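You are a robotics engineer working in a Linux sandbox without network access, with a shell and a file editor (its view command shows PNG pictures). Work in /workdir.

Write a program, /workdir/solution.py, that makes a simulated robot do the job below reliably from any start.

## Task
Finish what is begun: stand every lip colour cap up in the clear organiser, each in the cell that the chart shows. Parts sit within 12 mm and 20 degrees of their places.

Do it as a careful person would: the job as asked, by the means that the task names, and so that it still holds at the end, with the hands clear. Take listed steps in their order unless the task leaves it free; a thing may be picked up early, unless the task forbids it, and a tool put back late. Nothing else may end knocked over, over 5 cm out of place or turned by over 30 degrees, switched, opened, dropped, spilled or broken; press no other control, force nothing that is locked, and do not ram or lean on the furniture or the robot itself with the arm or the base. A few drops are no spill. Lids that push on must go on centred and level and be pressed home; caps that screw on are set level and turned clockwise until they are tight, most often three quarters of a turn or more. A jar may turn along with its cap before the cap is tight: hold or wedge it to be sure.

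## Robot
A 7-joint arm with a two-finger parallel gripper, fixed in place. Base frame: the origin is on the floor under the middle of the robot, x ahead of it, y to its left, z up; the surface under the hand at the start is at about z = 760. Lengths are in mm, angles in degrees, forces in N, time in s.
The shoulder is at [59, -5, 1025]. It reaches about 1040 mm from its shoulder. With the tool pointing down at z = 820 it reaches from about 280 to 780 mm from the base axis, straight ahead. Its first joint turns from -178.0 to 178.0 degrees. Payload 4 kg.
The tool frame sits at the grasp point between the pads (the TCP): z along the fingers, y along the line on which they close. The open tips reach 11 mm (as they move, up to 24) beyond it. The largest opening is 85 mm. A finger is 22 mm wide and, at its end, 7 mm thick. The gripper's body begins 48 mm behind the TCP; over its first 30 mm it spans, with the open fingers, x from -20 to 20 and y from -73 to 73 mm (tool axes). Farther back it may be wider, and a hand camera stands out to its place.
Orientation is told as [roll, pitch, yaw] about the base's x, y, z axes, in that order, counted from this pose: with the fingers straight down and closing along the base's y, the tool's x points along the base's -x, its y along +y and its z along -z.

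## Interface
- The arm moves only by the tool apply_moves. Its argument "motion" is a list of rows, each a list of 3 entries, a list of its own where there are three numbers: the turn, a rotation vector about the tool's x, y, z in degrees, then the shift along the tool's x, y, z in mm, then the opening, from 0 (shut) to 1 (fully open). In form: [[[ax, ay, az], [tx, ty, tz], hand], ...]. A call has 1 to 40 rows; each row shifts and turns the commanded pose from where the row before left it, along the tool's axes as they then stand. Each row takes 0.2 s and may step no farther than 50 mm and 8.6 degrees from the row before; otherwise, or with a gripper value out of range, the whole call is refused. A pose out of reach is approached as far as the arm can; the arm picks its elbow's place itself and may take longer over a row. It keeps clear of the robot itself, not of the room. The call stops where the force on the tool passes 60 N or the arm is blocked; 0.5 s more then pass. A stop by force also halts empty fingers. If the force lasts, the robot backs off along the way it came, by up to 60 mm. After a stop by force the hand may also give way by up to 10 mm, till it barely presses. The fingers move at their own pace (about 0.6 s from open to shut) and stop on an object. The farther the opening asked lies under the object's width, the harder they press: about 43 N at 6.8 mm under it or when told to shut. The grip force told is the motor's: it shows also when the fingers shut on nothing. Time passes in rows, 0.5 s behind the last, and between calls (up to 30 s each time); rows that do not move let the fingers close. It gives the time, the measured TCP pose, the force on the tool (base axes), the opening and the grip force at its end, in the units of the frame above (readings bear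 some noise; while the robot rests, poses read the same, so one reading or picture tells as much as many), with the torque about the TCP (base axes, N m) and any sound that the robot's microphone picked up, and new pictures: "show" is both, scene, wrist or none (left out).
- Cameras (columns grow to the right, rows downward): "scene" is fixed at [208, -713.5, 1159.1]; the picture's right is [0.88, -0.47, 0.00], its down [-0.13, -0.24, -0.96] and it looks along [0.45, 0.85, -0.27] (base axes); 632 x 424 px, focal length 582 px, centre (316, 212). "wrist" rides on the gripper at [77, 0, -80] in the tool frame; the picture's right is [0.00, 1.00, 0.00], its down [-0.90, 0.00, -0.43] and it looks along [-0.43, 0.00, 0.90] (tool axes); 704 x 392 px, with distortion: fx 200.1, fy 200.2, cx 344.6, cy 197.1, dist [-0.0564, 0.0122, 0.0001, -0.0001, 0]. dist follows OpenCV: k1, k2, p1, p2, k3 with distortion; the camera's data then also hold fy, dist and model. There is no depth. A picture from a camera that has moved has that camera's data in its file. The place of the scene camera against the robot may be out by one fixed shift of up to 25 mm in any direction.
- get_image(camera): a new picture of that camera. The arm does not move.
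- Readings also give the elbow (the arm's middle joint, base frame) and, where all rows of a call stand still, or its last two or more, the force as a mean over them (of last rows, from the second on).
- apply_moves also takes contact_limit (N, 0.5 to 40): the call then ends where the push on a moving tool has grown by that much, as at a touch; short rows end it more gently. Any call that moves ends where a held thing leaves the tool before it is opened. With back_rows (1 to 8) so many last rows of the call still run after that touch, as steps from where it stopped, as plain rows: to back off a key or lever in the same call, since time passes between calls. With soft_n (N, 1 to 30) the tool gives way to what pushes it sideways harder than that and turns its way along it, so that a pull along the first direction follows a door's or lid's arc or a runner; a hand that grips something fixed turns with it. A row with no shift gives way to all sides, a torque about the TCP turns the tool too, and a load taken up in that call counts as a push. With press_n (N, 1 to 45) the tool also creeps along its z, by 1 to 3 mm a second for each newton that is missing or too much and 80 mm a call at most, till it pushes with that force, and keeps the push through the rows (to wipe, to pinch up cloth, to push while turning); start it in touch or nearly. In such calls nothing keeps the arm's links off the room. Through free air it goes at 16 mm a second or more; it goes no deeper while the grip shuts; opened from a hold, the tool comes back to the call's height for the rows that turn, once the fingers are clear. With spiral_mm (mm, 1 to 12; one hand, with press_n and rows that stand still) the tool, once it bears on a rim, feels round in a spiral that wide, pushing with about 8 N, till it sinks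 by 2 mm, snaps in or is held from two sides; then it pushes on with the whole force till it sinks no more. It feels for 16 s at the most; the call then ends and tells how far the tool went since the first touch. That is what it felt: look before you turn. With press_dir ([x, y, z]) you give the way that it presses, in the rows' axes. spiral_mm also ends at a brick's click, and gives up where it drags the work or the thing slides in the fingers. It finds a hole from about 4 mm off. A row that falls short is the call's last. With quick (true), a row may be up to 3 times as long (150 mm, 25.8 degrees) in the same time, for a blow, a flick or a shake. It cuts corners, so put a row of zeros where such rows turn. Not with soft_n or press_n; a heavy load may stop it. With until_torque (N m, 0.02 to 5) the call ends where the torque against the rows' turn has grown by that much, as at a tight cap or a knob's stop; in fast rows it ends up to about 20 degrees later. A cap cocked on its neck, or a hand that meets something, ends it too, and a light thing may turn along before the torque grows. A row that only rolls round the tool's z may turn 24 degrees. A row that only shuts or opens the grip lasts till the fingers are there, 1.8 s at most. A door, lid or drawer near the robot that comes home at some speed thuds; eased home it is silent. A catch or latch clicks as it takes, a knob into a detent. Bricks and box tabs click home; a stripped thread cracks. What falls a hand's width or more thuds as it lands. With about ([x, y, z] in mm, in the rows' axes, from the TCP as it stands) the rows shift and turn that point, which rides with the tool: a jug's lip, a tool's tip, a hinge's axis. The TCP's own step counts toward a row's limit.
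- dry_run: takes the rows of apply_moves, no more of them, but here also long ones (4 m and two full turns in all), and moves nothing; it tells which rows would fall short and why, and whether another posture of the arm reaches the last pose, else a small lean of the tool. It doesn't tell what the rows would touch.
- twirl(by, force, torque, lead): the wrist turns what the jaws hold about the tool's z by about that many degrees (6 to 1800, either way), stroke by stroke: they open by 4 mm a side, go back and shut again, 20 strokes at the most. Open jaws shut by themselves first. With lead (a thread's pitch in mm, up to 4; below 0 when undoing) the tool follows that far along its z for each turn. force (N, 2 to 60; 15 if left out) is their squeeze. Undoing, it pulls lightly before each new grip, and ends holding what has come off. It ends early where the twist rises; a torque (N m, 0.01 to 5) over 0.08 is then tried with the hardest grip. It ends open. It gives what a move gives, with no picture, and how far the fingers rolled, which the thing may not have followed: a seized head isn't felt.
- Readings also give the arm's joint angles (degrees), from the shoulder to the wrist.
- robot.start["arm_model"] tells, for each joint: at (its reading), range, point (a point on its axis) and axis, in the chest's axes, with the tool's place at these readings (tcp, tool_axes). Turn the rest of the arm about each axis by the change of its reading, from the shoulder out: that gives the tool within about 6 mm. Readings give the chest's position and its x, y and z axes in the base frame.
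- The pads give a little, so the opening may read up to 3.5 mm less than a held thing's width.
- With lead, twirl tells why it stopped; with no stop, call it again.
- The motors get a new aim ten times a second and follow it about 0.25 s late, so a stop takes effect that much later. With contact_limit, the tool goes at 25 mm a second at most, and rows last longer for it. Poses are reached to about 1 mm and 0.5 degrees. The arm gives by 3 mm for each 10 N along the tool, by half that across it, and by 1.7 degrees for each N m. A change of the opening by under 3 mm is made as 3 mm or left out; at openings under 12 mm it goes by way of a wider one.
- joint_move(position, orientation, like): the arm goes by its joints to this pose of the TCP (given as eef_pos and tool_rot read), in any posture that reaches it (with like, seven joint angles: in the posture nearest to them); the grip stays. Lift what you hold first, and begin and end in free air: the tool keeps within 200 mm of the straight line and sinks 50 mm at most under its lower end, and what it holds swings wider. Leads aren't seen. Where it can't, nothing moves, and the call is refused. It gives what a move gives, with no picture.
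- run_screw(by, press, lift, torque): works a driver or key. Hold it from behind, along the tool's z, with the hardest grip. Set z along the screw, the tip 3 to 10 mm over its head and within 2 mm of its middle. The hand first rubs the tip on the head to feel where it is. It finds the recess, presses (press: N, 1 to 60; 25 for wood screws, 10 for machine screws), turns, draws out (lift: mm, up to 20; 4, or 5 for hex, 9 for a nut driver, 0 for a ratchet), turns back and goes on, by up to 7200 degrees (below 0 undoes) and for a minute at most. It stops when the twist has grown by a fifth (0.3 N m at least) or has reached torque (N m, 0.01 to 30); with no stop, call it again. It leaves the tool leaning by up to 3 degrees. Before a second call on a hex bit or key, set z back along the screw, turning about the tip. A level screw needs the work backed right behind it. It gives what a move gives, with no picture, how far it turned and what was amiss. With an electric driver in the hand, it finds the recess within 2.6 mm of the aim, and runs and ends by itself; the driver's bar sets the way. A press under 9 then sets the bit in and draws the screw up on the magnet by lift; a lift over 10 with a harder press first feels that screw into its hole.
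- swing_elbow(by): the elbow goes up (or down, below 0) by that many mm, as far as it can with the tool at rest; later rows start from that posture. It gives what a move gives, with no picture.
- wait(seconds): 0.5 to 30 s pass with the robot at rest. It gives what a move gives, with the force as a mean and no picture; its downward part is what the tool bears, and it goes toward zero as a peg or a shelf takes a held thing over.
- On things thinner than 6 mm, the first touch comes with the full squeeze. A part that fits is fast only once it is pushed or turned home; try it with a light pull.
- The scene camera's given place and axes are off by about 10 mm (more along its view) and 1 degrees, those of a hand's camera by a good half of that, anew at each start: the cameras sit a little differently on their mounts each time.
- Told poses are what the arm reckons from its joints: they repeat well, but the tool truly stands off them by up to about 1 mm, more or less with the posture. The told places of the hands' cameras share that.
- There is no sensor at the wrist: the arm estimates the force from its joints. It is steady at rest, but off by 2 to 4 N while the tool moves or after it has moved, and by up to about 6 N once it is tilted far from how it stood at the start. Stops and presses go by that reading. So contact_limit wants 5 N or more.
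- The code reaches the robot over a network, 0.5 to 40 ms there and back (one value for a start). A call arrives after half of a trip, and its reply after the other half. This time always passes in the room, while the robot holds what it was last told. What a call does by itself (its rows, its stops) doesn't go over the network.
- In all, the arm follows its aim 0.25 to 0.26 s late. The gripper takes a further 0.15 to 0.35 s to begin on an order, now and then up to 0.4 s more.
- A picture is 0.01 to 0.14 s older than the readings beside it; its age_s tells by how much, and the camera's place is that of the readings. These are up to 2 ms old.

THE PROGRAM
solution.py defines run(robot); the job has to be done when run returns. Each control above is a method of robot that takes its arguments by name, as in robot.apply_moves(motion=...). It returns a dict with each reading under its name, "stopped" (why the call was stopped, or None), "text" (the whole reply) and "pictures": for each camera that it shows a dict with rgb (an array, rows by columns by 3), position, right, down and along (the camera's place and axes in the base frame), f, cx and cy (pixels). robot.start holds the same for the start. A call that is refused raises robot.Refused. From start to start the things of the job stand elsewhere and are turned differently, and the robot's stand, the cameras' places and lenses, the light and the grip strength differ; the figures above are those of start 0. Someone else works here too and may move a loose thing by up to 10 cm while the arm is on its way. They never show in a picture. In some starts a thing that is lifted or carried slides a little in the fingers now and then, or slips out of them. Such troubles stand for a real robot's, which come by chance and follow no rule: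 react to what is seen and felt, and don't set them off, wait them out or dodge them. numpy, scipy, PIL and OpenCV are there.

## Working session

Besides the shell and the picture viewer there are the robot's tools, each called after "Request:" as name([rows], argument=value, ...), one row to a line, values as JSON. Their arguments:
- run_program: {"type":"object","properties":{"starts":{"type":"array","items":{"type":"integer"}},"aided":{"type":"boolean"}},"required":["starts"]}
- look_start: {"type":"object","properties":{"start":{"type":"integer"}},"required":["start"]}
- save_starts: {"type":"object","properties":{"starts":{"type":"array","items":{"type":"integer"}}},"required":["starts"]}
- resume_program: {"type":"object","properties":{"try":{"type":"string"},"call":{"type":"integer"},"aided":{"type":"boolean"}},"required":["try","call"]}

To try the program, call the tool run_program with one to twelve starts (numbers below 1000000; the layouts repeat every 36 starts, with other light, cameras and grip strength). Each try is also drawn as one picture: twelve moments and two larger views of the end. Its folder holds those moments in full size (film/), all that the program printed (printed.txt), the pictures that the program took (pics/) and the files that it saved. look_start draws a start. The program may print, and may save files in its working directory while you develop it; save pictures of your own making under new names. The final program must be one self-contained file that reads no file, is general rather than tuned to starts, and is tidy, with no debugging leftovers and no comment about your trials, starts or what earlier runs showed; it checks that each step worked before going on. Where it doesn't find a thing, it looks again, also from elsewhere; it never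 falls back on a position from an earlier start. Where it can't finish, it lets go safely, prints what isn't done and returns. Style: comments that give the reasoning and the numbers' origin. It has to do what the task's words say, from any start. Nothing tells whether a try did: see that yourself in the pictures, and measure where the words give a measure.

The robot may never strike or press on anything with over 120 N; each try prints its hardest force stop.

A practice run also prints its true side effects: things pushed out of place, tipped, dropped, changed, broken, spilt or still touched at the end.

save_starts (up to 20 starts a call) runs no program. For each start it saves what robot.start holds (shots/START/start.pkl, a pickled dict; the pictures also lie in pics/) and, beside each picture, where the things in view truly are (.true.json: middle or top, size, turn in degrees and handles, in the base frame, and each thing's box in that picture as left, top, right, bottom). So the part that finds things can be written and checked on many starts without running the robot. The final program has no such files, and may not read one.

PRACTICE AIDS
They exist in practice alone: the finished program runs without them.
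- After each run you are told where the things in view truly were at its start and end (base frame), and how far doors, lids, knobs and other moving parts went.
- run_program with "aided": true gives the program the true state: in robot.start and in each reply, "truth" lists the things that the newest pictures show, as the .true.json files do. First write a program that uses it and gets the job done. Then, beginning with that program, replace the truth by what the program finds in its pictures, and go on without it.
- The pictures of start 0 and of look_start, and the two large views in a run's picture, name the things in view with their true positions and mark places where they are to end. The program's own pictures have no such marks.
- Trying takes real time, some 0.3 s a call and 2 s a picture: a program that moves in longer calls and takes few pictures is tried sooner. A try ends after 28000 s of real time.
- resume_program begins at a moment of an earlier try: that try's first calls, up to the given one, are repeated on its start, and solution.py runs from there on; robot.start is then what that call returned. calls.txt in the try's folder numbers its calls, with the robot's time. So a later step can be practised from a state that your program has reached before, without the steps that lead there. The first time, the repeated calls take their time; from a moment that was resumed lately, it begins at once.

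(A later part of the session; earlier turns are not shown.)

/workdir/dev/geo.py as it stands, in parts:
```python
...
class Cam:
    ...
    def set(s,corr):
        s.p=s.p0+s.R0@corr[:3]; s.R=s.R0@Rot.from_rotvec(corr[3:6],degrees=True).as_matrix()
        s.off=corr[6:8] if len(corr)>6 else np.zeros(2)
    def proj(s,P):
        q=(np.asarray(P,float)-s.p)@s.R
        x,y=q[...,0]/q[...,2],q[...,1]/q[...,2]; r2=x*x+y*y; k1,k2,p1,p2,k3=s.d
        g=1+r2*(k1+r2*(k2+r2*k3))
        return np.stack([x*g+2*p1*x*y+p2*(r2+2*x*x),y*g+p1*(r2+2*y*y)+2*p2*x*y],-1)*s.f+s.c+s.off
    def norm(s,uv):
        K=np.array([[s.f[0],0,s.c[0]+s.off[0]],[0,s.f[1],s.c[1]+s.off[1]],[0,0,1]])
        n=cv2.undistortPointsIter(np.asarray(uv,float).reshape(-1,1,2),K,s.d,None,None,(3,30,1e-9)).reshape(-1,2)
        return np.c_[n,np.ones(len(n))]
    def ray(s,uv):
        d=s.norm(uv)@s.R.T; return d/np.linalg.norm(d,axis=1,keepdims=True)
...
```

View /tmp/a.png

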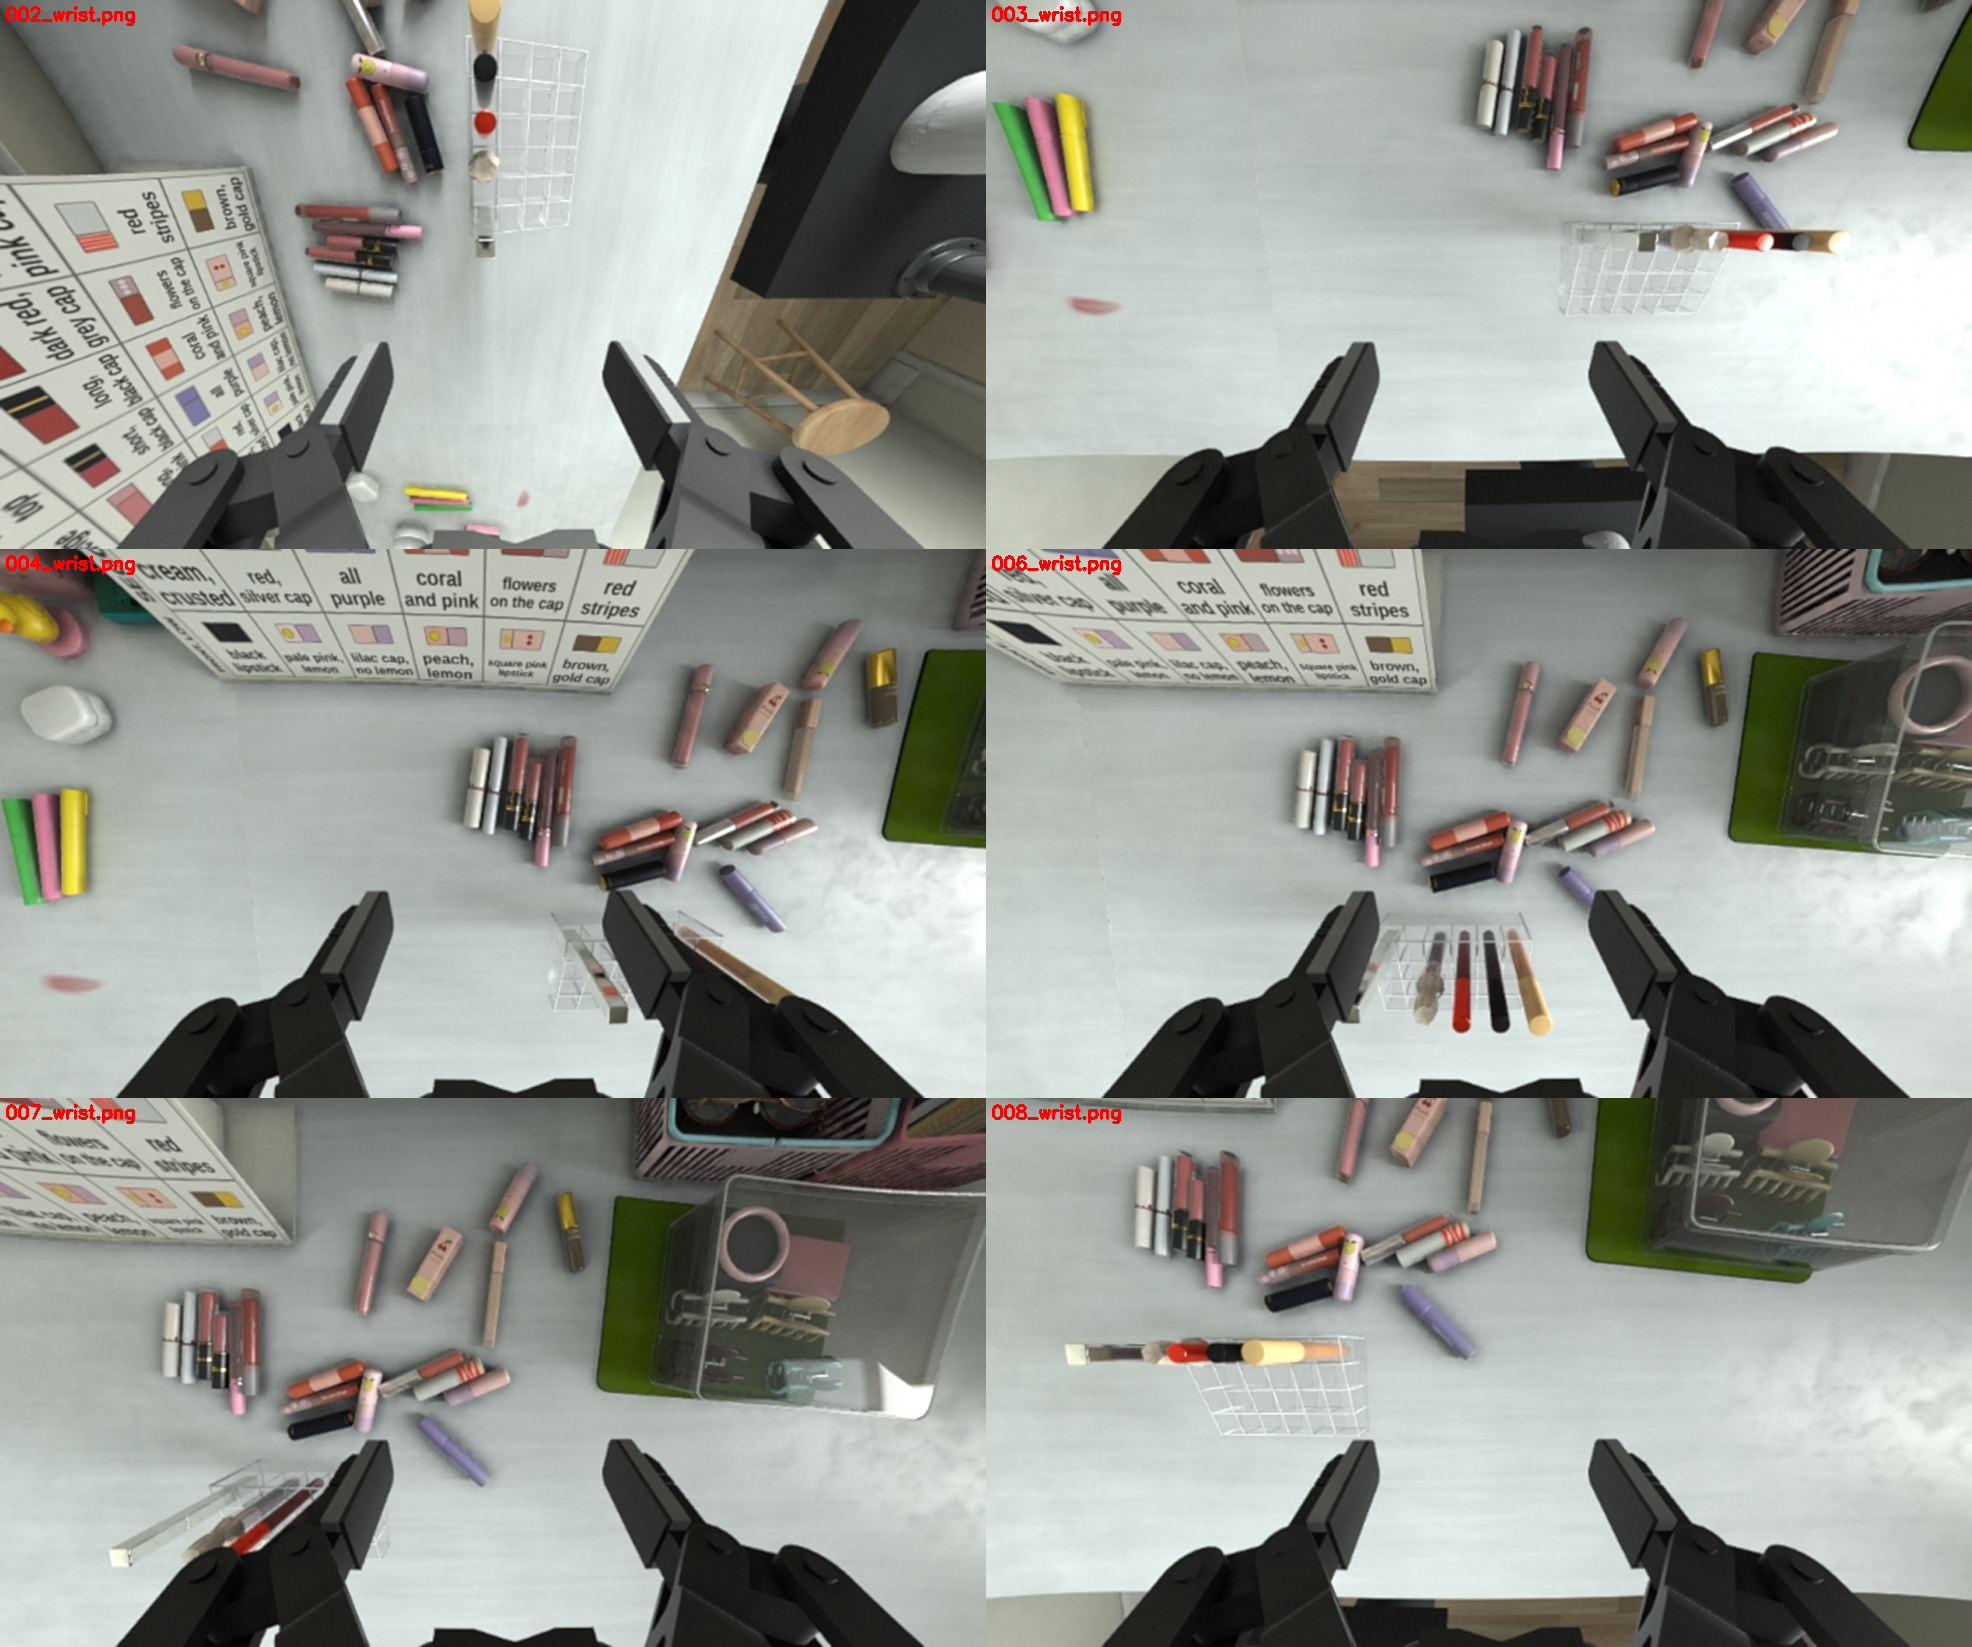

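Request:
run_program(starts=[1,6,18,20,26,19])

```text
start 1: the program ran to its end; ended at 21 s after 9 calls; force stops 0; side effects: none; picture: runs/005_start1/film.png
truly, at the start (base frame, mm): clear lipstick organiser middle [747.0, 14.0, 791.0], turned -91.0 degrees; black lipstick middle [580.0, 79.0, 770.0], turned -179.0 degrees; pale pink lemon-print lip gloss middle [661.0, 9.0, 769.0], turned 76.0 degrees; lilac-cap lip gloss middle [669.0, -117.0, 769.0], turned 22.0 degrees; peach lemon-print lip gloss middle [748.0, -141.0, 769.0], turned -97.0 degrees; square pink lipstick middle [721.0, -157.0, 771.0], turned -98.0 degrees; gold-cap lip gloss middle [776.0, -197.0, 768.0], turned -79.0 degrees; crusted cream lip oil middle [733.0, 231.0, 768.0], turned 81.0 degrees; silver-cap lip gloss middle [688.0, -68.0, 768.0], turned 24.0 degrees; purple lip cream middle [611.0, -125.0, 768.0], turned -26.0 degrees; coral and pink lip tint middle [670.0, 65.0, 768.0], turned -161.0 degrees; flower-cap lip gloss middle [656.0, 51.0, 767.0], turned 15.0 degrees; red-striped lip tint middle [681.0, -96.0, 769.0], turned 24.0 degrees; crusted white lip tint middle [737.0, 212.0, 766.0], turned 82.0 degrees; clear pink lip gloss middle [759.0, -94.0, 768.0], turned -96.0 degrees; short pink black-cap lip gloss middle [722.0, 174.0, 768.0], turned 83.0 degrees
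truly, at the end (base frame, mm): clear lipstick organiser middle [747.0, 14.0, 791.0], turned -91.0 degrees; black lipstick middle [580.0, 79.0, 770.0], turned -179.0 degrees; pale pink lemon-print lip gloss middle [661.0, 9.0, 769.0], turned 76.0 degrees; lilac-cap lip gloss middle [669.0, -117.0, 769.0], turned 22.0 degrees; peach lemon-print lip gloss middle [748.0, -141.0, 769.0], turned -97.0 degrees; square pink lipstick middle [721.0, -157.0, 771.0], turned -98.0 degrees; gold-cap lip gloss middle [776.0, -197.0, 768.0], turned -79.0 degrees; crusted cream lip oil middle [733.0, 231.0, 768.0], turned 81.0 degrees; silver-cap lip gloss middle [688.0, -68.0, 768.0], turned 24.0 degrees; purple lip cream middle [611.0, -125.0, 768.0], turned -26.0 degrees; coral and pink lip tint middle [670.0, 65.0, 768.0], turned -161.0 degrees; flower-cap lip gloss middle [656.0, 51.0, 767.0], turned 15.0 degrees; red-striped lip tint middle [681.0, -96.0, 769.0], turned 24.0 degrees; crusted white lip tint middle [737.0, 212.0, 766.0], turned 82.0 degrees; clear pink lip gloss middle [759.0, -94.0, 768.0], turned -96.0 degrees; short pink black-cap lip gloss middle [722.0, 174.0, 768.0], turned 83.0 degrees

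start 6: the program ran to its end; ended at 20 s after 9 calls; force stops 0; side effects: none; picture: runs/005_start6/film.png
truly, at the start (base frame, mm): clear lipstick organiser middle [479.0, -33.0, 791.0], turned -92.0 degrees; black lipstick middle [568.0, -15.0, 770.0], turned -166.0 degrees; pale pink lemon-print lip gloss middle [611.0, -91.0, 769.0], turned 76.0 degrees; lilac-cap lip gloss middle [549.0, -192.0, 769.0], turned 1.0 degrees; peach lemon-print lip gloss middle [721.0, -258.0, 769.0], turned -103.0 degrees; square pink lipstick middle [593.0, -287.0, 771.0], turned -95.0 degrees; gold-cap lip gloss middle [716.0, -307.0, 768.0], turned -92.0 degrees; crusted cream lip oil middle [683.0, 131.0, 768.0], turned 81.0 degrees; silver-cap lip gloss middle [638.0, -168.0, 768.0], turned 24.0 degrees; purple lip cream middle [701.0, -75.0, 768.0], turned 14.0 degrees; coral and pink lip tint middle [620.0, -35.0, 768.0], turned -161.0 degrees; flower-cap lip gloss middle [606.0, -48.0, 767.0], turned 16.0 degrees; red-striped lip tint middle [631.0, -195.0, 769.0], turned 24.0 degrees; crusted white lip tint middle [687.0, 112.0, 766.0], turned 82.0 degrees; clear pink lip gloss middle [790.0, -142.0, 768.0], turned -75.0 degrees; short pink black-cap lip gloss middle [672.0, 75.0, 768.0], turned 83.0 degrees
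truly, at the end (base frame, mm): clear lipstick organiser middle [479.0, -33.0, 791.0], turned -92.0 degrees; black lipstick middle [568.0, -15.0, 770.0], turned -166.0 degrees; pale pink lemon-print lip gloss middle [611.0, -91.0, 769.0], turned 76.0 degrees; lilac-cap lip gloss middle [549.0, -192.0, 769.0], turned 1.0 degrees; peach lemon-print lip gloss middle [721.0, -258.0, 769.0], turned -103.0 degrees; square pink lipstick middle [593.0, -287.0, 771.0], turned -95.0 degrees; gold-cap lip gloss middle [716.0, -307.0, 768.0], turned -92.0 degrees; crusted cream lip oil middle [683.0, 131.0, 768.0], turned 81.0 degrees; silver-cap lip gloss middle [638.0, -168.0, 768.0], turned 24.0 degrees; purple lip cream middle [701.0, -75.0, 768.0], turned 14.0 degrees; coral and pink lip tint middle [620.0, -35.0, 768.0], turned -161.0 degrees; flower-cap lip gloss middle [606.0, -48.0, 767.0], turned 16.0 degrees; red-striped lip tint middle [631.0, -195.0, 769.0], turned 24.0 degrees; crusted white lip tint middle [687.0, 112.0, 766.0], turned 82.0 degrees; clear pink lip gloss middle [790.0, -142.0, 768.0], turned -75.0 degrees; short pink black-cap lip gloss middle [672.0, 75.0, 768.0], turned 83.0 degrees

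start 18: the program ran to its end; ended at 21 s after 9 calls; force stops 0; side effects: none; picture: runs/005_start18/film.png
truly, at the start (base frame, mm): clear lipstick organiser middle [747.0, 64.0, 791.0], turned -91.0 degrees; black lipstick middle [589.0, 157.0, 770.0], turned 168.0 degrees; pale pink lemon-print lip gloss middle [661.0, 59.0, 769.0], turned 76.0 degrees; lilac-cap lip gloss middle [669.0, -67.0, 769.0], turned 22.0 degrees; peach lemon-print lip gloss middle [749.0, -91.0, 769.0], turned -97.0 degrees; square pink lipstick middle [721.0, -107.0, 771.0], turned -98.0 degrees; gold-cap lip gloss middle [704.0, -159.0, 768.0], turned -85.0 degrees; crusted cream lip oil middle [733.0, 281.0, 768.0], turned 81.0 degrees; silver-cap lip gloss middle [688.0, -18.0, 768.0], turned 24.0 degrees; purple lip cream middle [581.0, -42.0, 768.0], turned -43.0 degrees; coral and pink lip tint middle [670.0, 115.0, 768.0], turned -161.0 degrees; flower-cap lip gloss middle [656.0, 101.0, 767.0], turned 15.0 degrees; red-striped lip tint middle [681.0, -46.0, 769.0], turned 24.0 degrees; crusted white lip tint middle [737.0, 262.0, 766.0], turned 82.0 degrees; clear pink lip gloss middle [759.0, -44.0, 768.0], turned -96.0 degrees; short pink black-cap lip gloss middle [722.0, 224.0, 768.0], turned 83.0 degrees
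truly, at the end (base frame, mm): clear lipstick organiser middle [747.0, 64.0, 791.0], turned -91.0 degrees; black lipstick middle [589.0, 157.0, 770.0], turned 168.0 degrees; pale pink lemon-print lip gloss middle [661.0, 59.0, 769.0], turned 76.0 degrees; lilac-cap lip gloss middle [669.0, -67.0, 769.0], turned 22.0 degrees; peach lemon-print lip gloss middle [749.0, -91.0, 769.0], turned -97.0 degrees; square pink lipstick middle [721.0, -107.0, 771.0], turned -98.0 degrees; gold-cap lip gloss middle [704.0, -159.0, 768.0], turned -85.0 degrees; crusted cream lip oil middle [733.0, 281.0, 768.0], turned 81.0 degrees; silver-cap lip gloss middle [688.0, -18.0, 768.0], turned 24.0 degrees; purple lip cream middle [581.0, -42.0, 768.0], turned -43.0 degrees; coral and pink lip tint middle [670.0, 115.0, 768.0], turned -161.0 degrees; flower-cap lip gloss middle [656.0, 101.0, 767.0], turned 15.0 degrees; red-striped lip tint middle [681.0, -46.0, 769.0], turned 24.0 degrees; crusted white lip tint middle [737.0, 262.0, 766.0], turned 82.0 degrees; clear pink lip gloss middle [759.0, -44.0, 768.0], turned -96.0 degrees; short pink black-cap lip gloss middle [722.0, 224.0, 768.0], turned 83.0 degrees

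start 20: the program ran to its end; ended at 21 s after 9 calls; force stops 0; side effects: none; picture: runs/005_start20/film.png
truly, at the start (base frame, mm): clear lipstick organiser middle [747.0, 14.0, 791.0], turned -91.0 degrees; black lipstick middle [576.0, -21.0, 770.0], turned -174.0 degrees; pale pink lemon-print lip gloss middle [661.0, 9.0, 769.0], turned 76.0 degrees; lilac-cap lip gloss middle [669.0, -117.0, 769.0], turned 22.0 degrees; peach lemon-print lip gloss middle [748.0, -141.0, 769.0], turned -97.0 degrees; square pink lipstick middle [668.0, -177.0, 771.0], turned -96.0 degrees; gold-cap lip gloss middle [793.0, -206.0, 768.0], turned -95.0 degrees; crusted cream lip oil middle [733.0, 231.0, 768.0], turned 81.0 degrees; silver-cap lip gloss middle [688.0, -68.0, 768.0], turned 24.0 degrees; purple lip cream middle [630.0, -106.0, 768.0], turned -11.0 degrees; coral and pink lip tint middle [670.0, 65.0, 768.0], turned -161.0 degrees; flower-cap lip gloss middle [613.0, 70.0, 767.0], turned 15.0 degrees; red-striped lip tint middle [681.0, -96.0, 769.0], turned 24.0 degrees; crusted white lip tint middle [737.0, 212.0, 766.0], turned 82.0 degrees; clear pink lip gloss middle [763.0, -91.0, 768.0], turned -95.0 degrees; short pink black-cap lip gloss middle [722.0, 174.0, 768.0], turned 83.0 degrees
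truly, at the end (base frame, mm): clear lipstick organiser middle [747.0, 14.0, 791.0], turned -91.0 degrees; black lipstick middle [576.0, -21.0, 770.0], turned -174.0 degrees; pale pink lemon-print lip gloss middle [661.0, 9.0, 769.0], turned 76.0 degrees; lilac-cap lip gloss middle [669.0, -117.0, 769.0], turned 22.0 degrees; peach lemon-print lip gloss middle [748.0, -141.0, 769.0], turned -97.0 degrees; square pink lipstick middle [668.0, -177.0, 771.0], turned -96.0 degrees; gold-cap lip gloss middle [793.0, -206.0, 768.0], turned -95.0 degrees; crusted cream lip oil middle [733.0, 231.0, 768.0], turned 81.0 degrees; silver-cap lip gloss middle [688.0, -68.0, 768.0], turned 24.0 degrees; purple lip cream middle [630.0, -106.0, 768.0], turned -11.0 degrees; coral and pink lip tint middle [670.0, 65.0, 768.0], turned -161.0 degrees; flower-cap lip gloss middle [613.0, 70.0, 767.0], turned 15.0 degrees; red-striped lip tint middle [681.0, -96.0, 769.0], turned 24.0 degrees; crusted white lip tint middle [737.0, 212.0, 766.0], turned 82.0 degrees; clear pink lip gloss middle [763.0, -91.0, 768.0], turned -95.0 degrees; short pink black-cap lip gloss middle [722.0, 174.0, 768.0], turned 83.0 degrees

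start 26: the program ran to its end; ended at 20 s after 9 calls; force stops 0; side effects: none; picture: runs/005_start26/film.png
truly, at the start (base frame, mm): clear lipstick organiser middle [741.0, 13.0, 791.0], turned -89.0 degrees; black lipstick middle [547.0, 87.0, 770.0], turned -152.0 degrees; pale pink lemon-print lip gloss middle [611.0, 9.0, 769.0], turned 76.0 degrees; lilac-cap lip gloss middle [619.0, -117.0, 769.0], turned 22.0 degrees; peach lemon-print lip gloss middle [698.0, -141.0, 769.0], turned -97.0 degrees; square pink lipstick middle [719.0, -182.0, 771.0], turned -102.0 degrees; gold-cap lip gloss middle [594.0, -192.0, 768.0], turned -92.0 degrees; crusted cream lip oil middle [683.0, 231.0, 768.0], turned 81.0 degrees; silver-cap lip gloss middle [638.0, -68.0, 768.0], turned 24.0 degrees; purple lip cream middle [545.0, -74.0, 768.0], turned -13.0 degrees; coral and pink lip tint middle [620.0, 65.0, 768.0], turned -161.0 degrees; flower-cap lip gloss middle [606.0, 51.0, 767.0], turned 15.0 degrees; red-striped lip tint middle [631.0, -96.0, 769.0], turned 24.0 degrees; crusted white lip tint middle [687.0, 212.0, 766.0], turned 82.0 degrees; clear pink lip gloss middle [709.0, -94.0, 768.0], turned -96.0 degrees; short pink black-cap lip gloss middle [672.0, 174.0, 768.0], turned 83.0 degrees
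truly, at the end (base frame, mm): clear lipstick organiser middle [741.0, 13.0, 791.0], turned -89.0 degrees; black lipstick middle [547.0, 87.0, 770.0], turned -152.0 degrees; pale pink lemon-print lip gloss middle [611.0, 9.0, 769.0], turned 76.0 degrees; lilac-cap lip gloss middle [619.0, -117.0, 769.0], turned 22.0 degrees; peach lemon-print lip gloss middle [698.0, -141.0, 769.0], turned -97.0 degrees; square pink lipstick middle [719.0, -182.0, 771.0], turned -102.0 degrees; gold-cap lip gloss middle [594.0, -192.0, 768.0], turned -92.0 degrees; crusted cream lip oil middle [683.0, 231.0, 768.0], turned 81.0 degrees; silver-cap lip gloss middle [638.0, -68.0, 768.0], turned 24.0 degrees; purple lip cream middle [545.0, -74.0, 768.0], turned -13.0 degrees; coral and pink lip tint middle [620.0, 65.0, 768.0], turned -161.0 degrees; flower-cap lip gloss middle [606.0, 51.0, 767.0], turned 15.0 degrees; red-striped lip tint middle [631.0, -96.0, 769.0], turned 24.0 degrees; crusted white lip tint middle [687.0, 212.0, 766.0], turned 82.0 degrees; clear pink lip gloss middle [709.0, -94.0, 768.0], turned -96.0 degrees; short pink black-cap lip gloss middle [672.0, 174.0, 768.0], turned 83.0 degrees

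start 19: the program ran to its end; ended at 22 s after 9 calls; force stops 0; side effects: none; picture: runs/005_start19/film.png
truly, at the start (base frame, mm): clear lipstick organiser middle [697.0, -36.0, 791.0], turned -91.0 degrees; black lipstick middle [542.0, 67.0, 770.0], turned 175.0 degrees; pale pink lemon-print lip gloss middle [611.0, -41.0, 769.0], turned 76.0 degrees; lilac-cap lip gloss middle [613.0, -166.0, 769.0], turned 32.0 degrees; peach lemon-print lip gloss middle [698.0, -191.0, 769.0], turned -97.0 degrees; square pink lipstick middle [671.0, -207.0, 771.0], turned -98.0 degrees; gold-cap lip gloss middle [715.0, -261.0, 768.0], turned -85.0 degrees; crusted cream lip oil middle [683.0, 181.0, 768.0], turned 81.0 degrees; silver-cap lip gloss middle [638.0, -118.0, 768.0], turned 24.0 degrees; purple lip cream middle [531.0, -109.0, 768.0], turned -7.0 degrees; coral and pink lip tint middle [620.0, 15.0, 768.0], turned -161.0 degrees; flower-cap lip gloss middle [606.0, 1.0, 767.0], turned 15.0 degrees; red-striped lip tint middle [631.0, -146.0, 769.0], turned 24.0 degrees; crusted white lip tint middle [687.0, 162.0, 766.0], turned 82.0 degrees; clear pink lip gloss middle [712.0, -139.0, 768.0], turned -93.0 degrees; short pink black-cap lip gloss middle [672.0, 124.0, 768.0], turned 83.0 degrees
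truly, at the end (base frame, mm): clear lipstick organiser middle [697.0, -36.0, 791.0], turned -91.0 degrees; black lipstick middle [542.0, 67.0, 770.0], turned 175.0 degrees; pale pink lemon-print lip gloss middle [611.0, -41.0, 769.0], turned 76.0 degrees; lilac-cap lip gloss middle [613.0, -166.0, 769.0], turned 32.0 degrees; peach lemon-print lip gloss middle [698.0, -191.0, 769.0], turned -97.0 degrees; square pink lipstick middle [671.0, -207.0, 771.0], turned -98.0 degrees; gold-cap lip gloss middle [715.0, -261.0, 768.0], turned -85.0 degrees; crusted cream lip oil middle [683.0, 181.0, 768.0], turned 81.0 degrees; silver-cap lip gloss middle [638.0, -118.0, 768.0], turned 24.0 degrees; purple lip cream middle [531.0, -109.0, 768.0], turned -7.0 degrees; coral and pink lip tint middle [620.0, 15.0, 768.0], turned -161.0 degrees; flower-cap lip gloss middle [606.0, 1.0, 767.0], turned 15.0 degrees; red-striped lip tint middle [631.0, -146.0, 769.0], turned 24.0 degrees; crusted white lip tint middle [687.0, 162.0, 766.0], turned 82.0 degrees; clear pink lip gloss middle [712.0, -139.0, 768.0], turned -93.0 degrees; short pink black-cap lip gloss middle [672.0, 124.0, 768.0], turned 83.0 degrees
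```

```bash
cd /workdir; cat > dev/ba.py <<'E'
import sys,glob,time; sys.path.insert(0,'/workdir/dev')
from geo import *
sift=cv2.SIFT_create(4000,contrastThreshold=0.02)
def feats(c):
    g=cv2.cvtColor(c.rgb,cv2.COLOR_RGB2GRAY).astype(np.float32); g=np.clip(g*200/np.percentile(g,90),0,255).astype(np.uint8)
    s=cv2.SIFT_create(4000,3,0.02,10,1.6,enable_precise_upscale=True)
    k,d=s.detectAndCompute(g,None)
    uv=np.array([q.pt for q in k]); sz=np.array([q.size for q in k])
    ok=sz<12
    d=np.sqrt(d/d.sum(1,keepdims=True))
    return uv[ok],d[ok]
def matches(cams):
    F=[feats(c) for c in cams]; out=[]
    for i in range(len(cams)):
        for j in range(i):
            b=cams[j].p-cams[i].p
            if np.linalg.norm(b)<40: continue
            ri,rj=cams[i].ray(F[i][0]),cams[j].ray(F[j][0])
            n=np.cross(b,ri); n/=np.linalg.norm(n,axis=1,keepdims=True)
            ep=np.abs(n@rj.T)<0.07
            D=np.sqrt(np.maximum(2-2*F[i][1]@F[j][1].T,0)); D[~ep]=2
            o=np.argsort(D,1)[:,:2]; a=np.arange(len(D))
            ok=(D[a,o[:,0]]<0.8*D[a,o[:,1]])&(D[a,o[:,0]]<0.45)&(D.argmin(0)[o[:,0]]==a)
            ok&=np.linalg.norm(F[i][0]-F[j][0][o[:,0]],axis=1)>4
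            if ok.sum()>5: out.append((i,j,F[i][0][ok],F[j][0][o[ok,0]]))
    return out
def res(x,cams,M,percam=False,fs=False):
    for k,c in enumerate(cams):
        c.set(x[:8] if len(x)>6 else x)
        if len(x)>8: c.f=np.array([c.pic['f'],c.pic['fy']])*(1+x[8]/200)
    r=[]
    for i,j,a,b in M:
        ri,rj=cams[i].ray(a),cams[j].ray(b); t=cams[j].p-cams[i].p; t/=np.linalg.norm(t)
        ni,nj=np.cross(t,ri),np.cross(t,rj)
        r.append(200*(ni*rj).sum(1)/np.sqrt((ni**2).sum(1)+(nj**2).sum(1)))
    return np.concatenate(r)
def calib(cams,n=6,M=None):
    M=M or matches(cams); x=np.zeros(n)
    for fs in(3,1,.3): x=least_squares(res,x,args=(cams,M),loss='cauchy',f_scale=fs,diff_step=None,x_scale=1).x
    r=res(x,cams,M); return x,r,M
if __name__=='__main__':
    out={}
    for d in sorted(glob.glob('runs/00[45]_*')):
        L=pickle.load(open(d+'/log.pkl','rb')); cams=[Cam(r['pictures']['wrist']) for r in L]
        t=time.time(); x,r,M=calib(cams); out[d]=x
        print(d,x.round(2),len(r),(abs(r)<1).sum(),np.median(abs(r)).round(3),'t %.1f'%(time.time()-t))
        x,r,M=calib(cams,9,M); print('     ',x.round(2),np.median(abs(r)).round(3))
    pickle.dump(out,open('dev/corr.pkl','wb'))
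E
python3 dev/ba.py
```

```text
runs/004_start0 [-5.11 -2.07  5.75  0.11 -0.28  0.24] 2479 1793 0.319 t 3.4
      [-5.05 -3.15  6.3   0.19 -0.29  0.22 -0.03 -1.03 -0.66] 0.315
runs/004_start4 [-2.78 -0.09  2.03  0.06  0.76  0.41] 3001 1809 0.547 t 3.9
      [-0.22  0.52  0.26 -0.29  0.67  0.38  1.22  1.53  0.44] 0.624
runs/005_start1 [-1.29  0.95  2.49 -0.46 -0.55  0.26] 3185 2192 0.394 t 2.2
      [-0.85  0.95  0.25 -0.58 -0.55  0.26  0.23  0.34  1.29] 0.383
runs/005_start18 [ 6.84 -3.14  4.89 -0.16 -0.08 -0.23] 2113 1611 0.294 t 1.5
      [ 5.96 -3.26  4.49 -0.14 -0.12 -0.23 -0.71 -0.08  0.45] 0.291
runs/005_start19 [ 9.32  3.12 -3.97 -0.51 -0.02 -0.56] 3534 2437 0.374 t 2.9
      [ 8.93  2.89 -3.74 -0.48 -0.05 -0.56 -0.38 -0.2   0.07] 0.369
runs/005_start20 [ -1.85  -0.43 -12.34  -0.02   0.12  -0.33] 2923 2149 0.354 t 2.1
      [ -2.91  -0.33 -11.2    0.11   0.09  -0.33  -0.77  -0.38  -0.55] 0.357
runs/005_start26 [ 1.13  2.24 -6.52 -0.55 -0.32 -0.4 ] 2898 2030 0.349 t 2.0
      [ 0.33  2.05 -5.06 -0.44 -0.36 -0.4  -0.62 -0.48 -0.7 ] 0.345
runs/005_start6 [ 1.75  0.24  4.24  0.4  -0.19 -0.16] 2715 1752 0.444 t 2.3
      [ 1.1  -0.96  3.43  0.3  -0.22 -0.17 -0.62 -0.27  0.84] 0.449
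```

```bash
cd /workdir; python3 - <<'E'
import cv2,numpy as np,pickle
L=pickle.load(open('runs/005_start26/log.pkl','rb'))
ims=[]
for k in(7,9):
    a=L[k]['pictures']['wrist']['rgb'][200:,60:630,::-1].astype(float)/255
    ims.append(cv2.resize((a**0.6*255).astype(np.uint8),None,fx=3.4,fy=3.4,interpolation=cv2.INTER_CUBIC))
cv2.imwrite('/tmp/a.png',np.vstack(ims))
E
```

```text
(no output)
```

View /tmp/a.png

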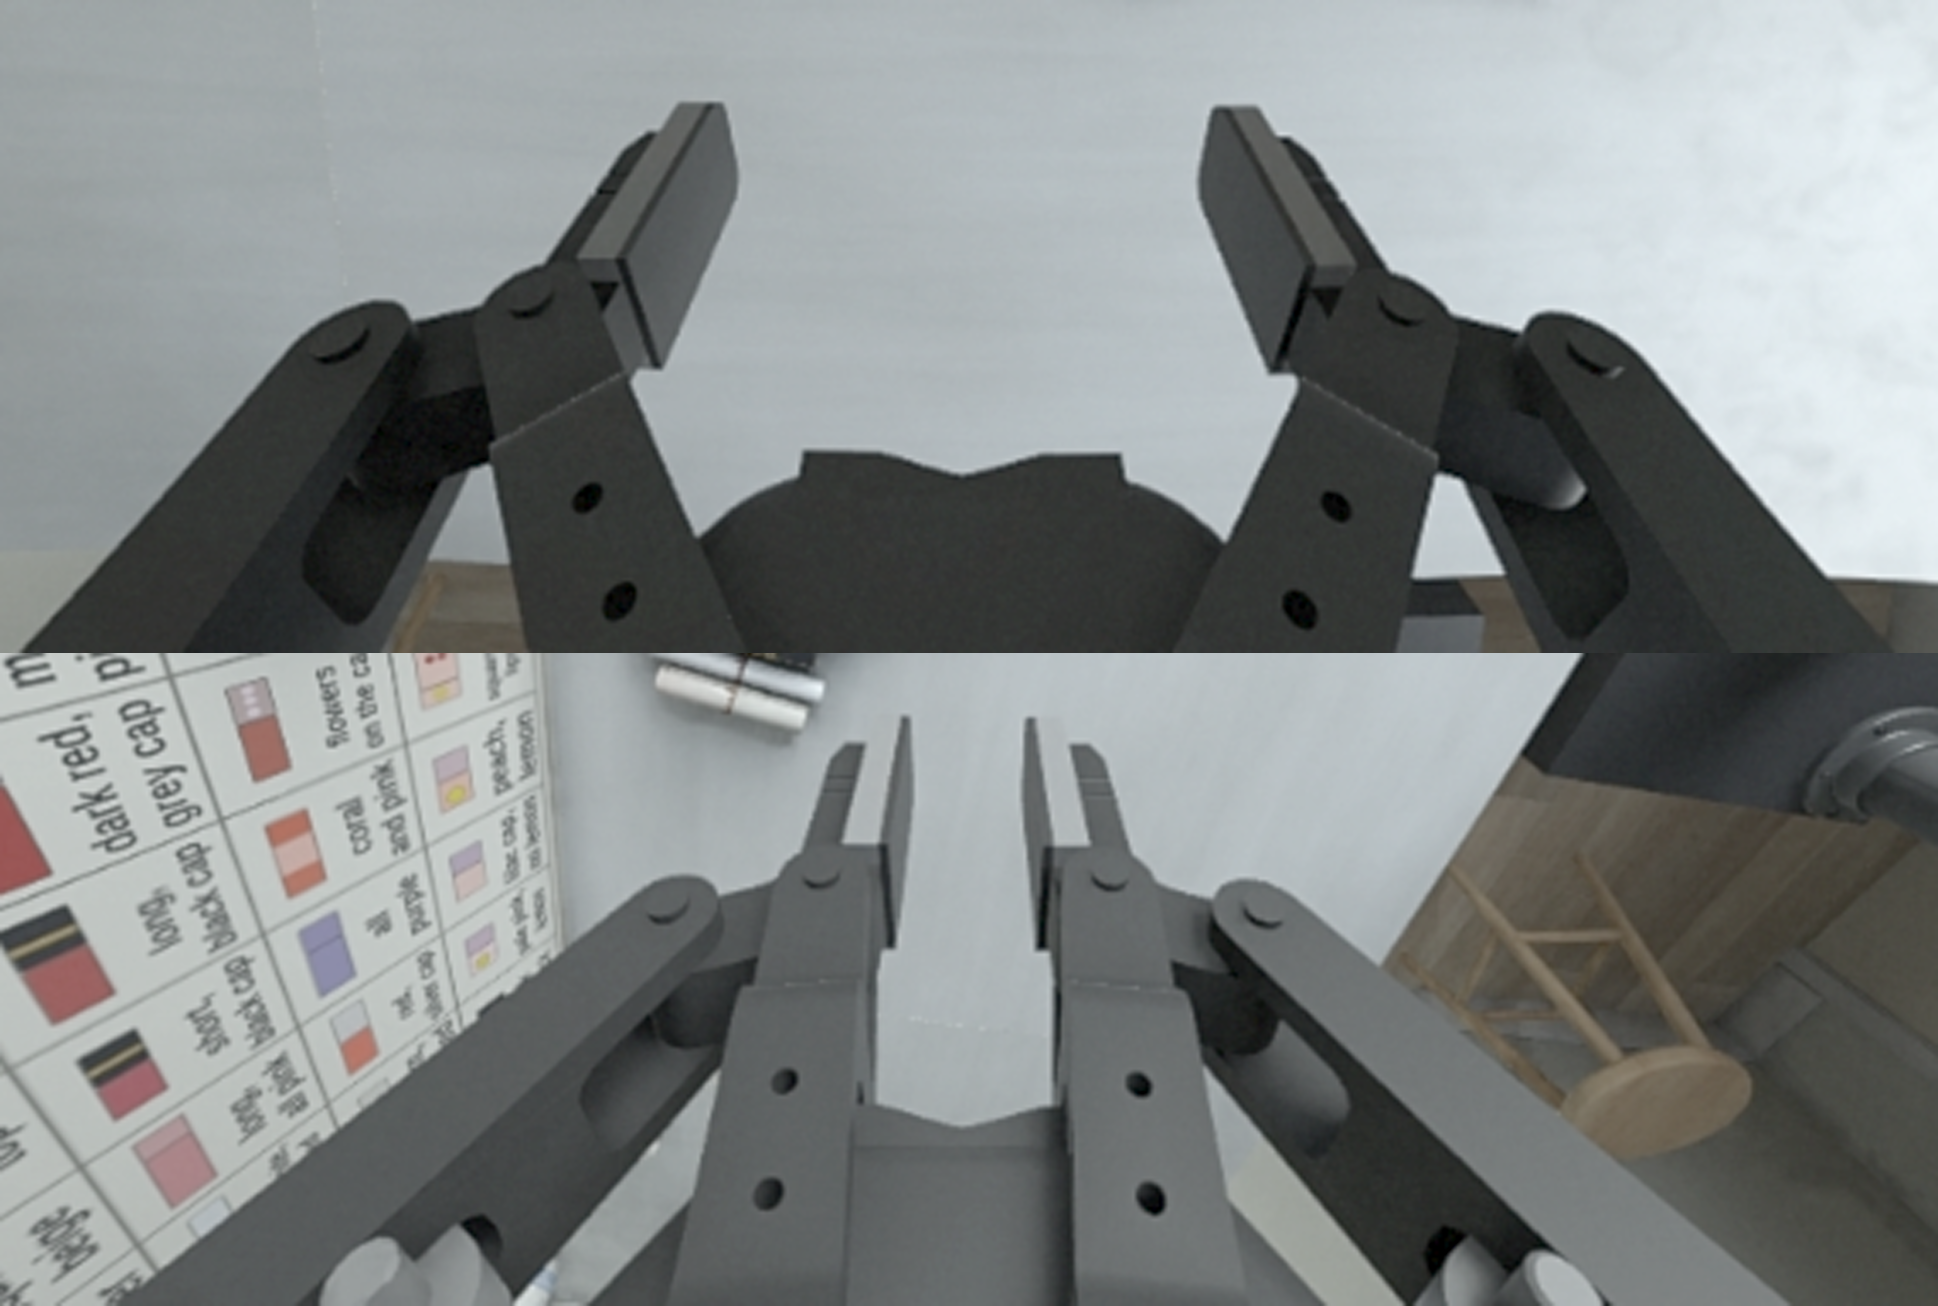

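```bash
cd /workdir; cat > dev/fing.py <<'E'
import sys,glob,time; sys.path.insert(0,'/workdir/dev')
from geo import *
from scipy.ndimage import map_coordinates, gaussian_filter
from scipy.sparse import lil_matrix
C0=np.array([77.2,-0.6,-80.6]); al=np.array([-0.4312,0,0.9023]); al/=np.linalg.norm(al)
def toolcam(pic,x):
    q=dict(pic); q.update(position=C0,right=[0,1,0],down=np.cross(al,[0,1,0]),along=al); return Cam(q,x)
def edges(cam,segs,reach,n=8):
    g=np.sqrt(cam.rgb.astype(float).mean(2)); g=g*g
    out=[]
    t=np.linspace(0,1,n)[:,None]
    for k,(a,b) in enumerate(segs):
      for m in(1,-1):
        M=np.array([1,m,1]); P=(a+(b-a)*t)*M; uv=cam.proj(P); d=cam.proj(P+(b-a)*M*.01)-uv; d/=np.linalg.norm(d,axis=1,keepdims=True)
        nn=np.c_[-d[:,1],d[:,0]]*m   # toward bright
        s=np.arange(-reach-2,reach+2.01,.25)
        Q=uv[:,None,None]+nn[:,None,None]*s[None,:,None,None]+d[:,None,None]*np.array([-1,0,1])[None,None,:,None]
        v=map_coordinates(g,[Q[...,1],Q[...,0]],order=3,mode='nearest').mean(2)
        from scipy.ndimage import gaussian_filter1d
        gr=gaussian_filter1d(v,3,axis=1,order=1)*4
        for i in range(n):
            j=8+gr[i,8:-8].argmax()
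            if j in(8,len(s)-9) or not(3<uv[i,1]<388) or v[i,j+7]<1.6*v[i,j-7]: continue
            dj=.5*(gr[i,j-1]-gr[i,j+1])/(gr[i,j-1]-2*gr[i,j]+gr[i,j+1])
            out.append((k,m,t[i,0],*(uv[i]+nn[i]*(s[j]+dj*.25)),*nn[i]))
    return np.array(out).reshape(-1,7)
def resid(cam,segs,E,dil):
    k=E[:,0].astype(int); P=segs[k,0]+(segs[k,1]-segs[k,0])*E[:,2:3]; P[:,1]*=E[:,1]
    return ((cam.proj(P)-E[:,3:5])*E[:,5:7]).sum(1)+dil
def fit(pic,segs,x0,reaches=(10,5,2.5)):
    cam=toolcam(pic,x0[:6]); x=np.r_[x0[:6],0]
    for re in reaches:
        E=edges(cam,segs,re)
        def f(x):
            cam.set(x[:6]); return np.r_[resid(cam,segs,E,x[6]),x[:3]/5*.3,x[3:6]/.4*.3,x[6]]
        x=least_squares(f,x,loss='soft_l1',f_scale=.3).x; r=f(x)
    return x,E,r
if __name__=='__main__':
    corr=pickle.load(open('dev/corr.pkl','rb'))
    L=pickle.load(open('runs/005_start26/log.pkl','rb')); ref=toolcam(L[7]['pictures']['wrist'],corr['runs/005_start26'])
    raw=[((686,102),(714,102),11,11),((725,112),(736,166),9,-7),((733,210),(668,356),-11,-11),((606,176),(556,252),6,6),((636,392),(694,528),-19,-19),((70,608),(284,357),13,13),((424,320),(468,311),7,7),((812,451),(874,452),None,None),((892,456),(950,474),None,None),((505,540),(495,475),19,19)]
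    segs=[]
    for a,b,xa,xb in raw:
        S=[]
        for (X,Y),xx in((a,xa),(b,xb)):
            d=ref.ray([((X+.5)/3.4-.5+60,(Y+.5)/3.4-.5+200)])[0]
            S.append(ref.p+d*((xx-ref.p[0])/d[0] if xx is not None else (-50-ref.p[2])/d[2]))
        segs.append(S)
    segs=np.array(segs)
    # orientation so that normal points to bright
    g=ref.rgb.mean(2)
    for s in segs:
        uv=ref.proj(s); d=uv[1]-uv[0]; d/=np.linalg.norm(d); nn=np.array([-d[1],d[0]]); m=uv.mean(0)
        if g[tuple((m+3*nn).round().astype(int)[::-1])]<g[tuple((m-3*nn).round().astype(int)[::-1])]: s[:]=s[::-1].copy()
    print(segs.round(1).reshape(-1,6))
    groups=[]
    for d,x in corr.items():
        L=pickle.load(open(d+'/log.pkl','rb')); groups.append([d,[L[k]['pictures']['wrist'] for k in(3,4,5,6,7,8)],np.r_[x,0],x])
    for it in range(3):
        for gq in groups:
            if it==0: gq[2]=fit(gq[1][4],segs,gq[2],(5,3))[0]
            gq[4:]=[np.vstack([edges(toolcam(p,gq[2][:6]),segs,2.5) for p in gq[1]]),toolcam(gq[1][0],gq[2][:6])]
        s0=segs.copy()
        def f(v):
            S=v[:s0.size].reshape(s0.shape); X=v[s0.size:].reshape(-1,7); r=[]
            for gq,x in zip(groups,X):
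                gq[5].set(x[:6]); r+=[resid(gq[5],S,gq[4],x[6])/2,(x[:3]-gq[3][:3])/1*.3,(x[3:6]-gq[3][3:])/.12*.3,[x[6]]]
            r.append((S-s0).ravel()*.01)
            r.append(3*np.r_[S[1,:,1]+42.55,S[2,:,1]+42.55,S[0,:,0]+S[2,:,0].mean(),S[2,0,0]-S[2,1,0],S[0,:,2]-S[1,:,2].mean(),S[1,0,2]-S[1,1,2]])
            return np.concatenate(r)
        v=least_squares(f,np.r_[segs.ravel(),np.concatenate([q[2] for q in groups])],loss='soft_l1',f_scale=.3,max_nfev=30).x
        segs=v[:s0.size].reshape(s0.shape)
        for gq,x in zip(groups,v[s0.size:].reshape(-1,7)): gq[2]=x
    print(segs.round(2).reshape(-1,6))
    for gq in groups:
        r=resid(gq[5],segs,gq[4],gq[2][6]); print(gq[0],gq[2].round(2),'diff',(gq[2][:6]-gq[3]).round(2),len(r),np.median(abs(r)).round(2))
    pickle.dump((segs,{q[0]:q[2] for q in groups}),open('dev/fing.pkl','wb'))
E
time python3 dev/fing.py
```

```text
[[ 11.  -43.    6.2  11.  -47.8   6.1]
 [ -7.  -43.5  11.1   9.  -41.4   6.1]
 [-11.  -42.8 -25.3 -11.  -42.5   3.8]
 [  6.  -56.5  -6.9   6.  -56.1 -22.3]
 [-19.  -34.  -43.5 -19.  -49.2 -25.8]
 [ 13.  -72.1 -43.9  13.  -69.1 -64.5]
 [  7.  -61.3 -32.9   7.  -65.9 -34.4]
 [ 10.7  -8.6 -50.   10.6 -14.5 -50. ]
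 [  7.1  -1.3 -50.   10.   -6.9 -50. ]
 [ 19.  -38.2 -57.5  19.  -34.6 -62.1]]
[[  9.79 -24.77   5.32   9.79 -26.54   5.32]
 [-40.91 -42.53   5.33 -25.53 -42.52   5.33]
 [ -9.82 -42.47 -43.09  -9.76 -44.98  18.73]
 [  4.81 -56.15 -63.21   9.11 -54.5   59.82]
 [ 18.65 -86.33  16.09   8.   -52.1  -22.5 ]
 [  9.47 -75.8  -47.44   8.35 -74.28 -67.94]
 [ -1.91 -31.95 -12.12   6.2  -83.01 -39.28]
 [-35.2   86.77 -31.22  15.68  -8.49 -51.87]
 [  6.03  31.03 -57.43  10.86 -12.93 -48.5 ]
 [ 14.55 -34.96 -62.98  22.67 -48.7  -50.87]]
runs/004_start0 [-4.64 -1.91  5.17  0.05 -0.17  0.51 -0.13] diff [ 0.46  0.15 -0.58 -0.06  0.11  0.28] 161 0.17
runs/004_start4 [-3.09 -0.77  2.28  0.04  0.93  0.57 -0.04] diff [-0.3  -0.68  0.25 -0.02  0.17  0.15] 193 0.21
runs/005_start1 [-1.62  1.85  1.64 -0.37 -0.34  0.39 -0.07] diff [-0.33  0.9  -0.85  0.09  0.21  0.13] 209 0.2
runs/005_start18 [ 6.68 -3.16  5.05 -0.13 -0.07 -0.58  0.13] diff [-0.15 -0.02  0.16  0.02  0.02 -0.35] 162 0.22
runs/005_start19 [ 9.37  2.94 -4.22 -0.52 -0.03 -1.08 -0.06] diff [ 0.06 -0.18 -0.25 -0.   -0.01 -0.51] 247 0.16
runs/005_start20 [ -1.71  -0.71 -11.83  -0.12   0.26  -0.22  -0.15] diff [ 0.14 -0.28  0.51 -0.1   0.14  0.11] 245 0.18
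runs/005_start26 [ 1.14  1.96 -6.43 -0.6  -0.23 -0.39 -0.04] diff [ 0.01 -0.28  0.09 -0.05  0.09  0.01] 247 0.12
runs/005_start6 [ 1.66  0.32  4.45  0.41 -0.12 -0.22  0.12] diff [-0.09  0.08  0.21  0.01  0.07 -0.06] 185 0.19
real	0m24.453s
user	0m36.412s
sys	0m0.099s
```

```bash
cd /workdir; python3 - <<'E'
s=open('dev/fing.py').read()
s=s.replace("r.append((S-s0).ravel()*.01)","r.append((S-s00).ravel()*.03); r.append((ref.proj(S)-ref.proj(s00)).ravel()*.5)")
s=s.replace("    groups=[]\n","    groups=[]; s00=segs.copy()\n")
s=s.replace("r.append(3*np.r_[","r.append(.01*np.r_[")
s=s.replace("loss='soft_l1',f_scale=.3,max_nfev=30","loss='linear',max_nfev=30").replace("resid(gq[5],S,gq[4],x[6])/2","np.tanh(resid(gq[5],S,gq[4],x[6]))/2")
s+='''
    ims=[]
    for gq in groups[:8:2]:
        a=cv2.resize(gq[1][4]['rgb'][200:,60:630,::-1],None,fx=3,fy=3,interpolation=cv2.INTER_CUBIC)
        for e in gq[4]: cv2.circle(a,(int((e[3]-60+.5)*3),int((e[4]-200+.5)*3)),1,(0,0,255),-1)
        for sg in segs:
          for m in(1,-1):
            for e in gq[5].proj(sg*[1,m,1]): cv2.circle(a,(int((e[0]-60+.5)*3),int((e[1]-200+.5)*3)),3,(0,255,0),1)
        ims.append(a)
    cv2.imwrite('/tmp/a.png',np.vstack(ims[:2]))
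'''
open('dev/fing.py','w').write(s)
E
time python3 dev/fing.py | tail -18
```

```text
[[  7.97 -44.79   9.93   8.31 -49.6    9.53]
 [ -6.21 -42.79  10.28   5.74 -43.01  10.73]
 [-11.54 -42.77 -25.07 -11.24 -42.66   4.13]
 [  6.08 -56.22  -7.2    6.16 -56.29 -22.29]
 [ 10.09 -23.61 -56.63  -4.53 -41.85 -35.04]
 [ 11.22 -74.11 -42.77  10.71 -72.06 -63.51]
 [  5.31 -62.84 -31.5    5.29 -67.45 -33.16]
 [  8.38  -8.85 -48.87   8.55 -14.96 -48.94]
 [  8.49  -1.3  -50.73   8.5   -7.05 -49.18]
 [ 16.07 -40.18 -56.02  16.08 -36.17 -60.76]]
runs/004_start0 [-5.1  -1.33  5.36  0.15 -0.17  0.2   0.04] diff [ 0.    0.74 -0.39  0.04  0.1  -0.04] 666 0.08
runs/004_start4 [-3.11 -0.4   2.41 -0.01  0.85  0.41  0.05] diff [-0.33 -0.31  0.39 -0.07  0.09  0.  ] 789 0.09
runs/005_start1 [-1.62  2.18  1.73 -0.42 -0.43  0.26  0.04] diff [-0.33  1.23 -0.76  0.04  0.12 -0.  ] 872 0.08
runs/005_start18 [ 7.17 -2.65  5.2  -0.1  -0.08 -0.25  0.14] diff [ 0.33  0.49  0.31  0.06  0.01 -0.02] 676 0.06
runs/005_start19 [ 9.75  3.46 -4.14 -0.52  0.03 -0.69 -0.05] diff [ 0.44  0.34 -0.17 -0.01  0.05 -0.12] 850 0.07
runs/005_start20 [ -1.73  -0.02 -11.89  -0.03   0.21  -0.35  -0.02] diff [ 0.12  0.41  0.45 -0.01  0.08 -0.02] 938 0.07
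runs/005_start26 [ 1.32  2.43 -6.42 -0.6  -0.28 -0.34  0.06] diff [ 0.2   0.19  0.1  -0.05  0.04  0.06] 923 0.06
runs/005_start6 [ 1.82  0.78  4.63  0.45 -0.16 -0.16  0.22] diff [ 0.07  0.54  0.39  0.05  0.03 -0.01] 728 0.08
real	0m23.183s
user	0m33.458s
sys	0m0.130s
```

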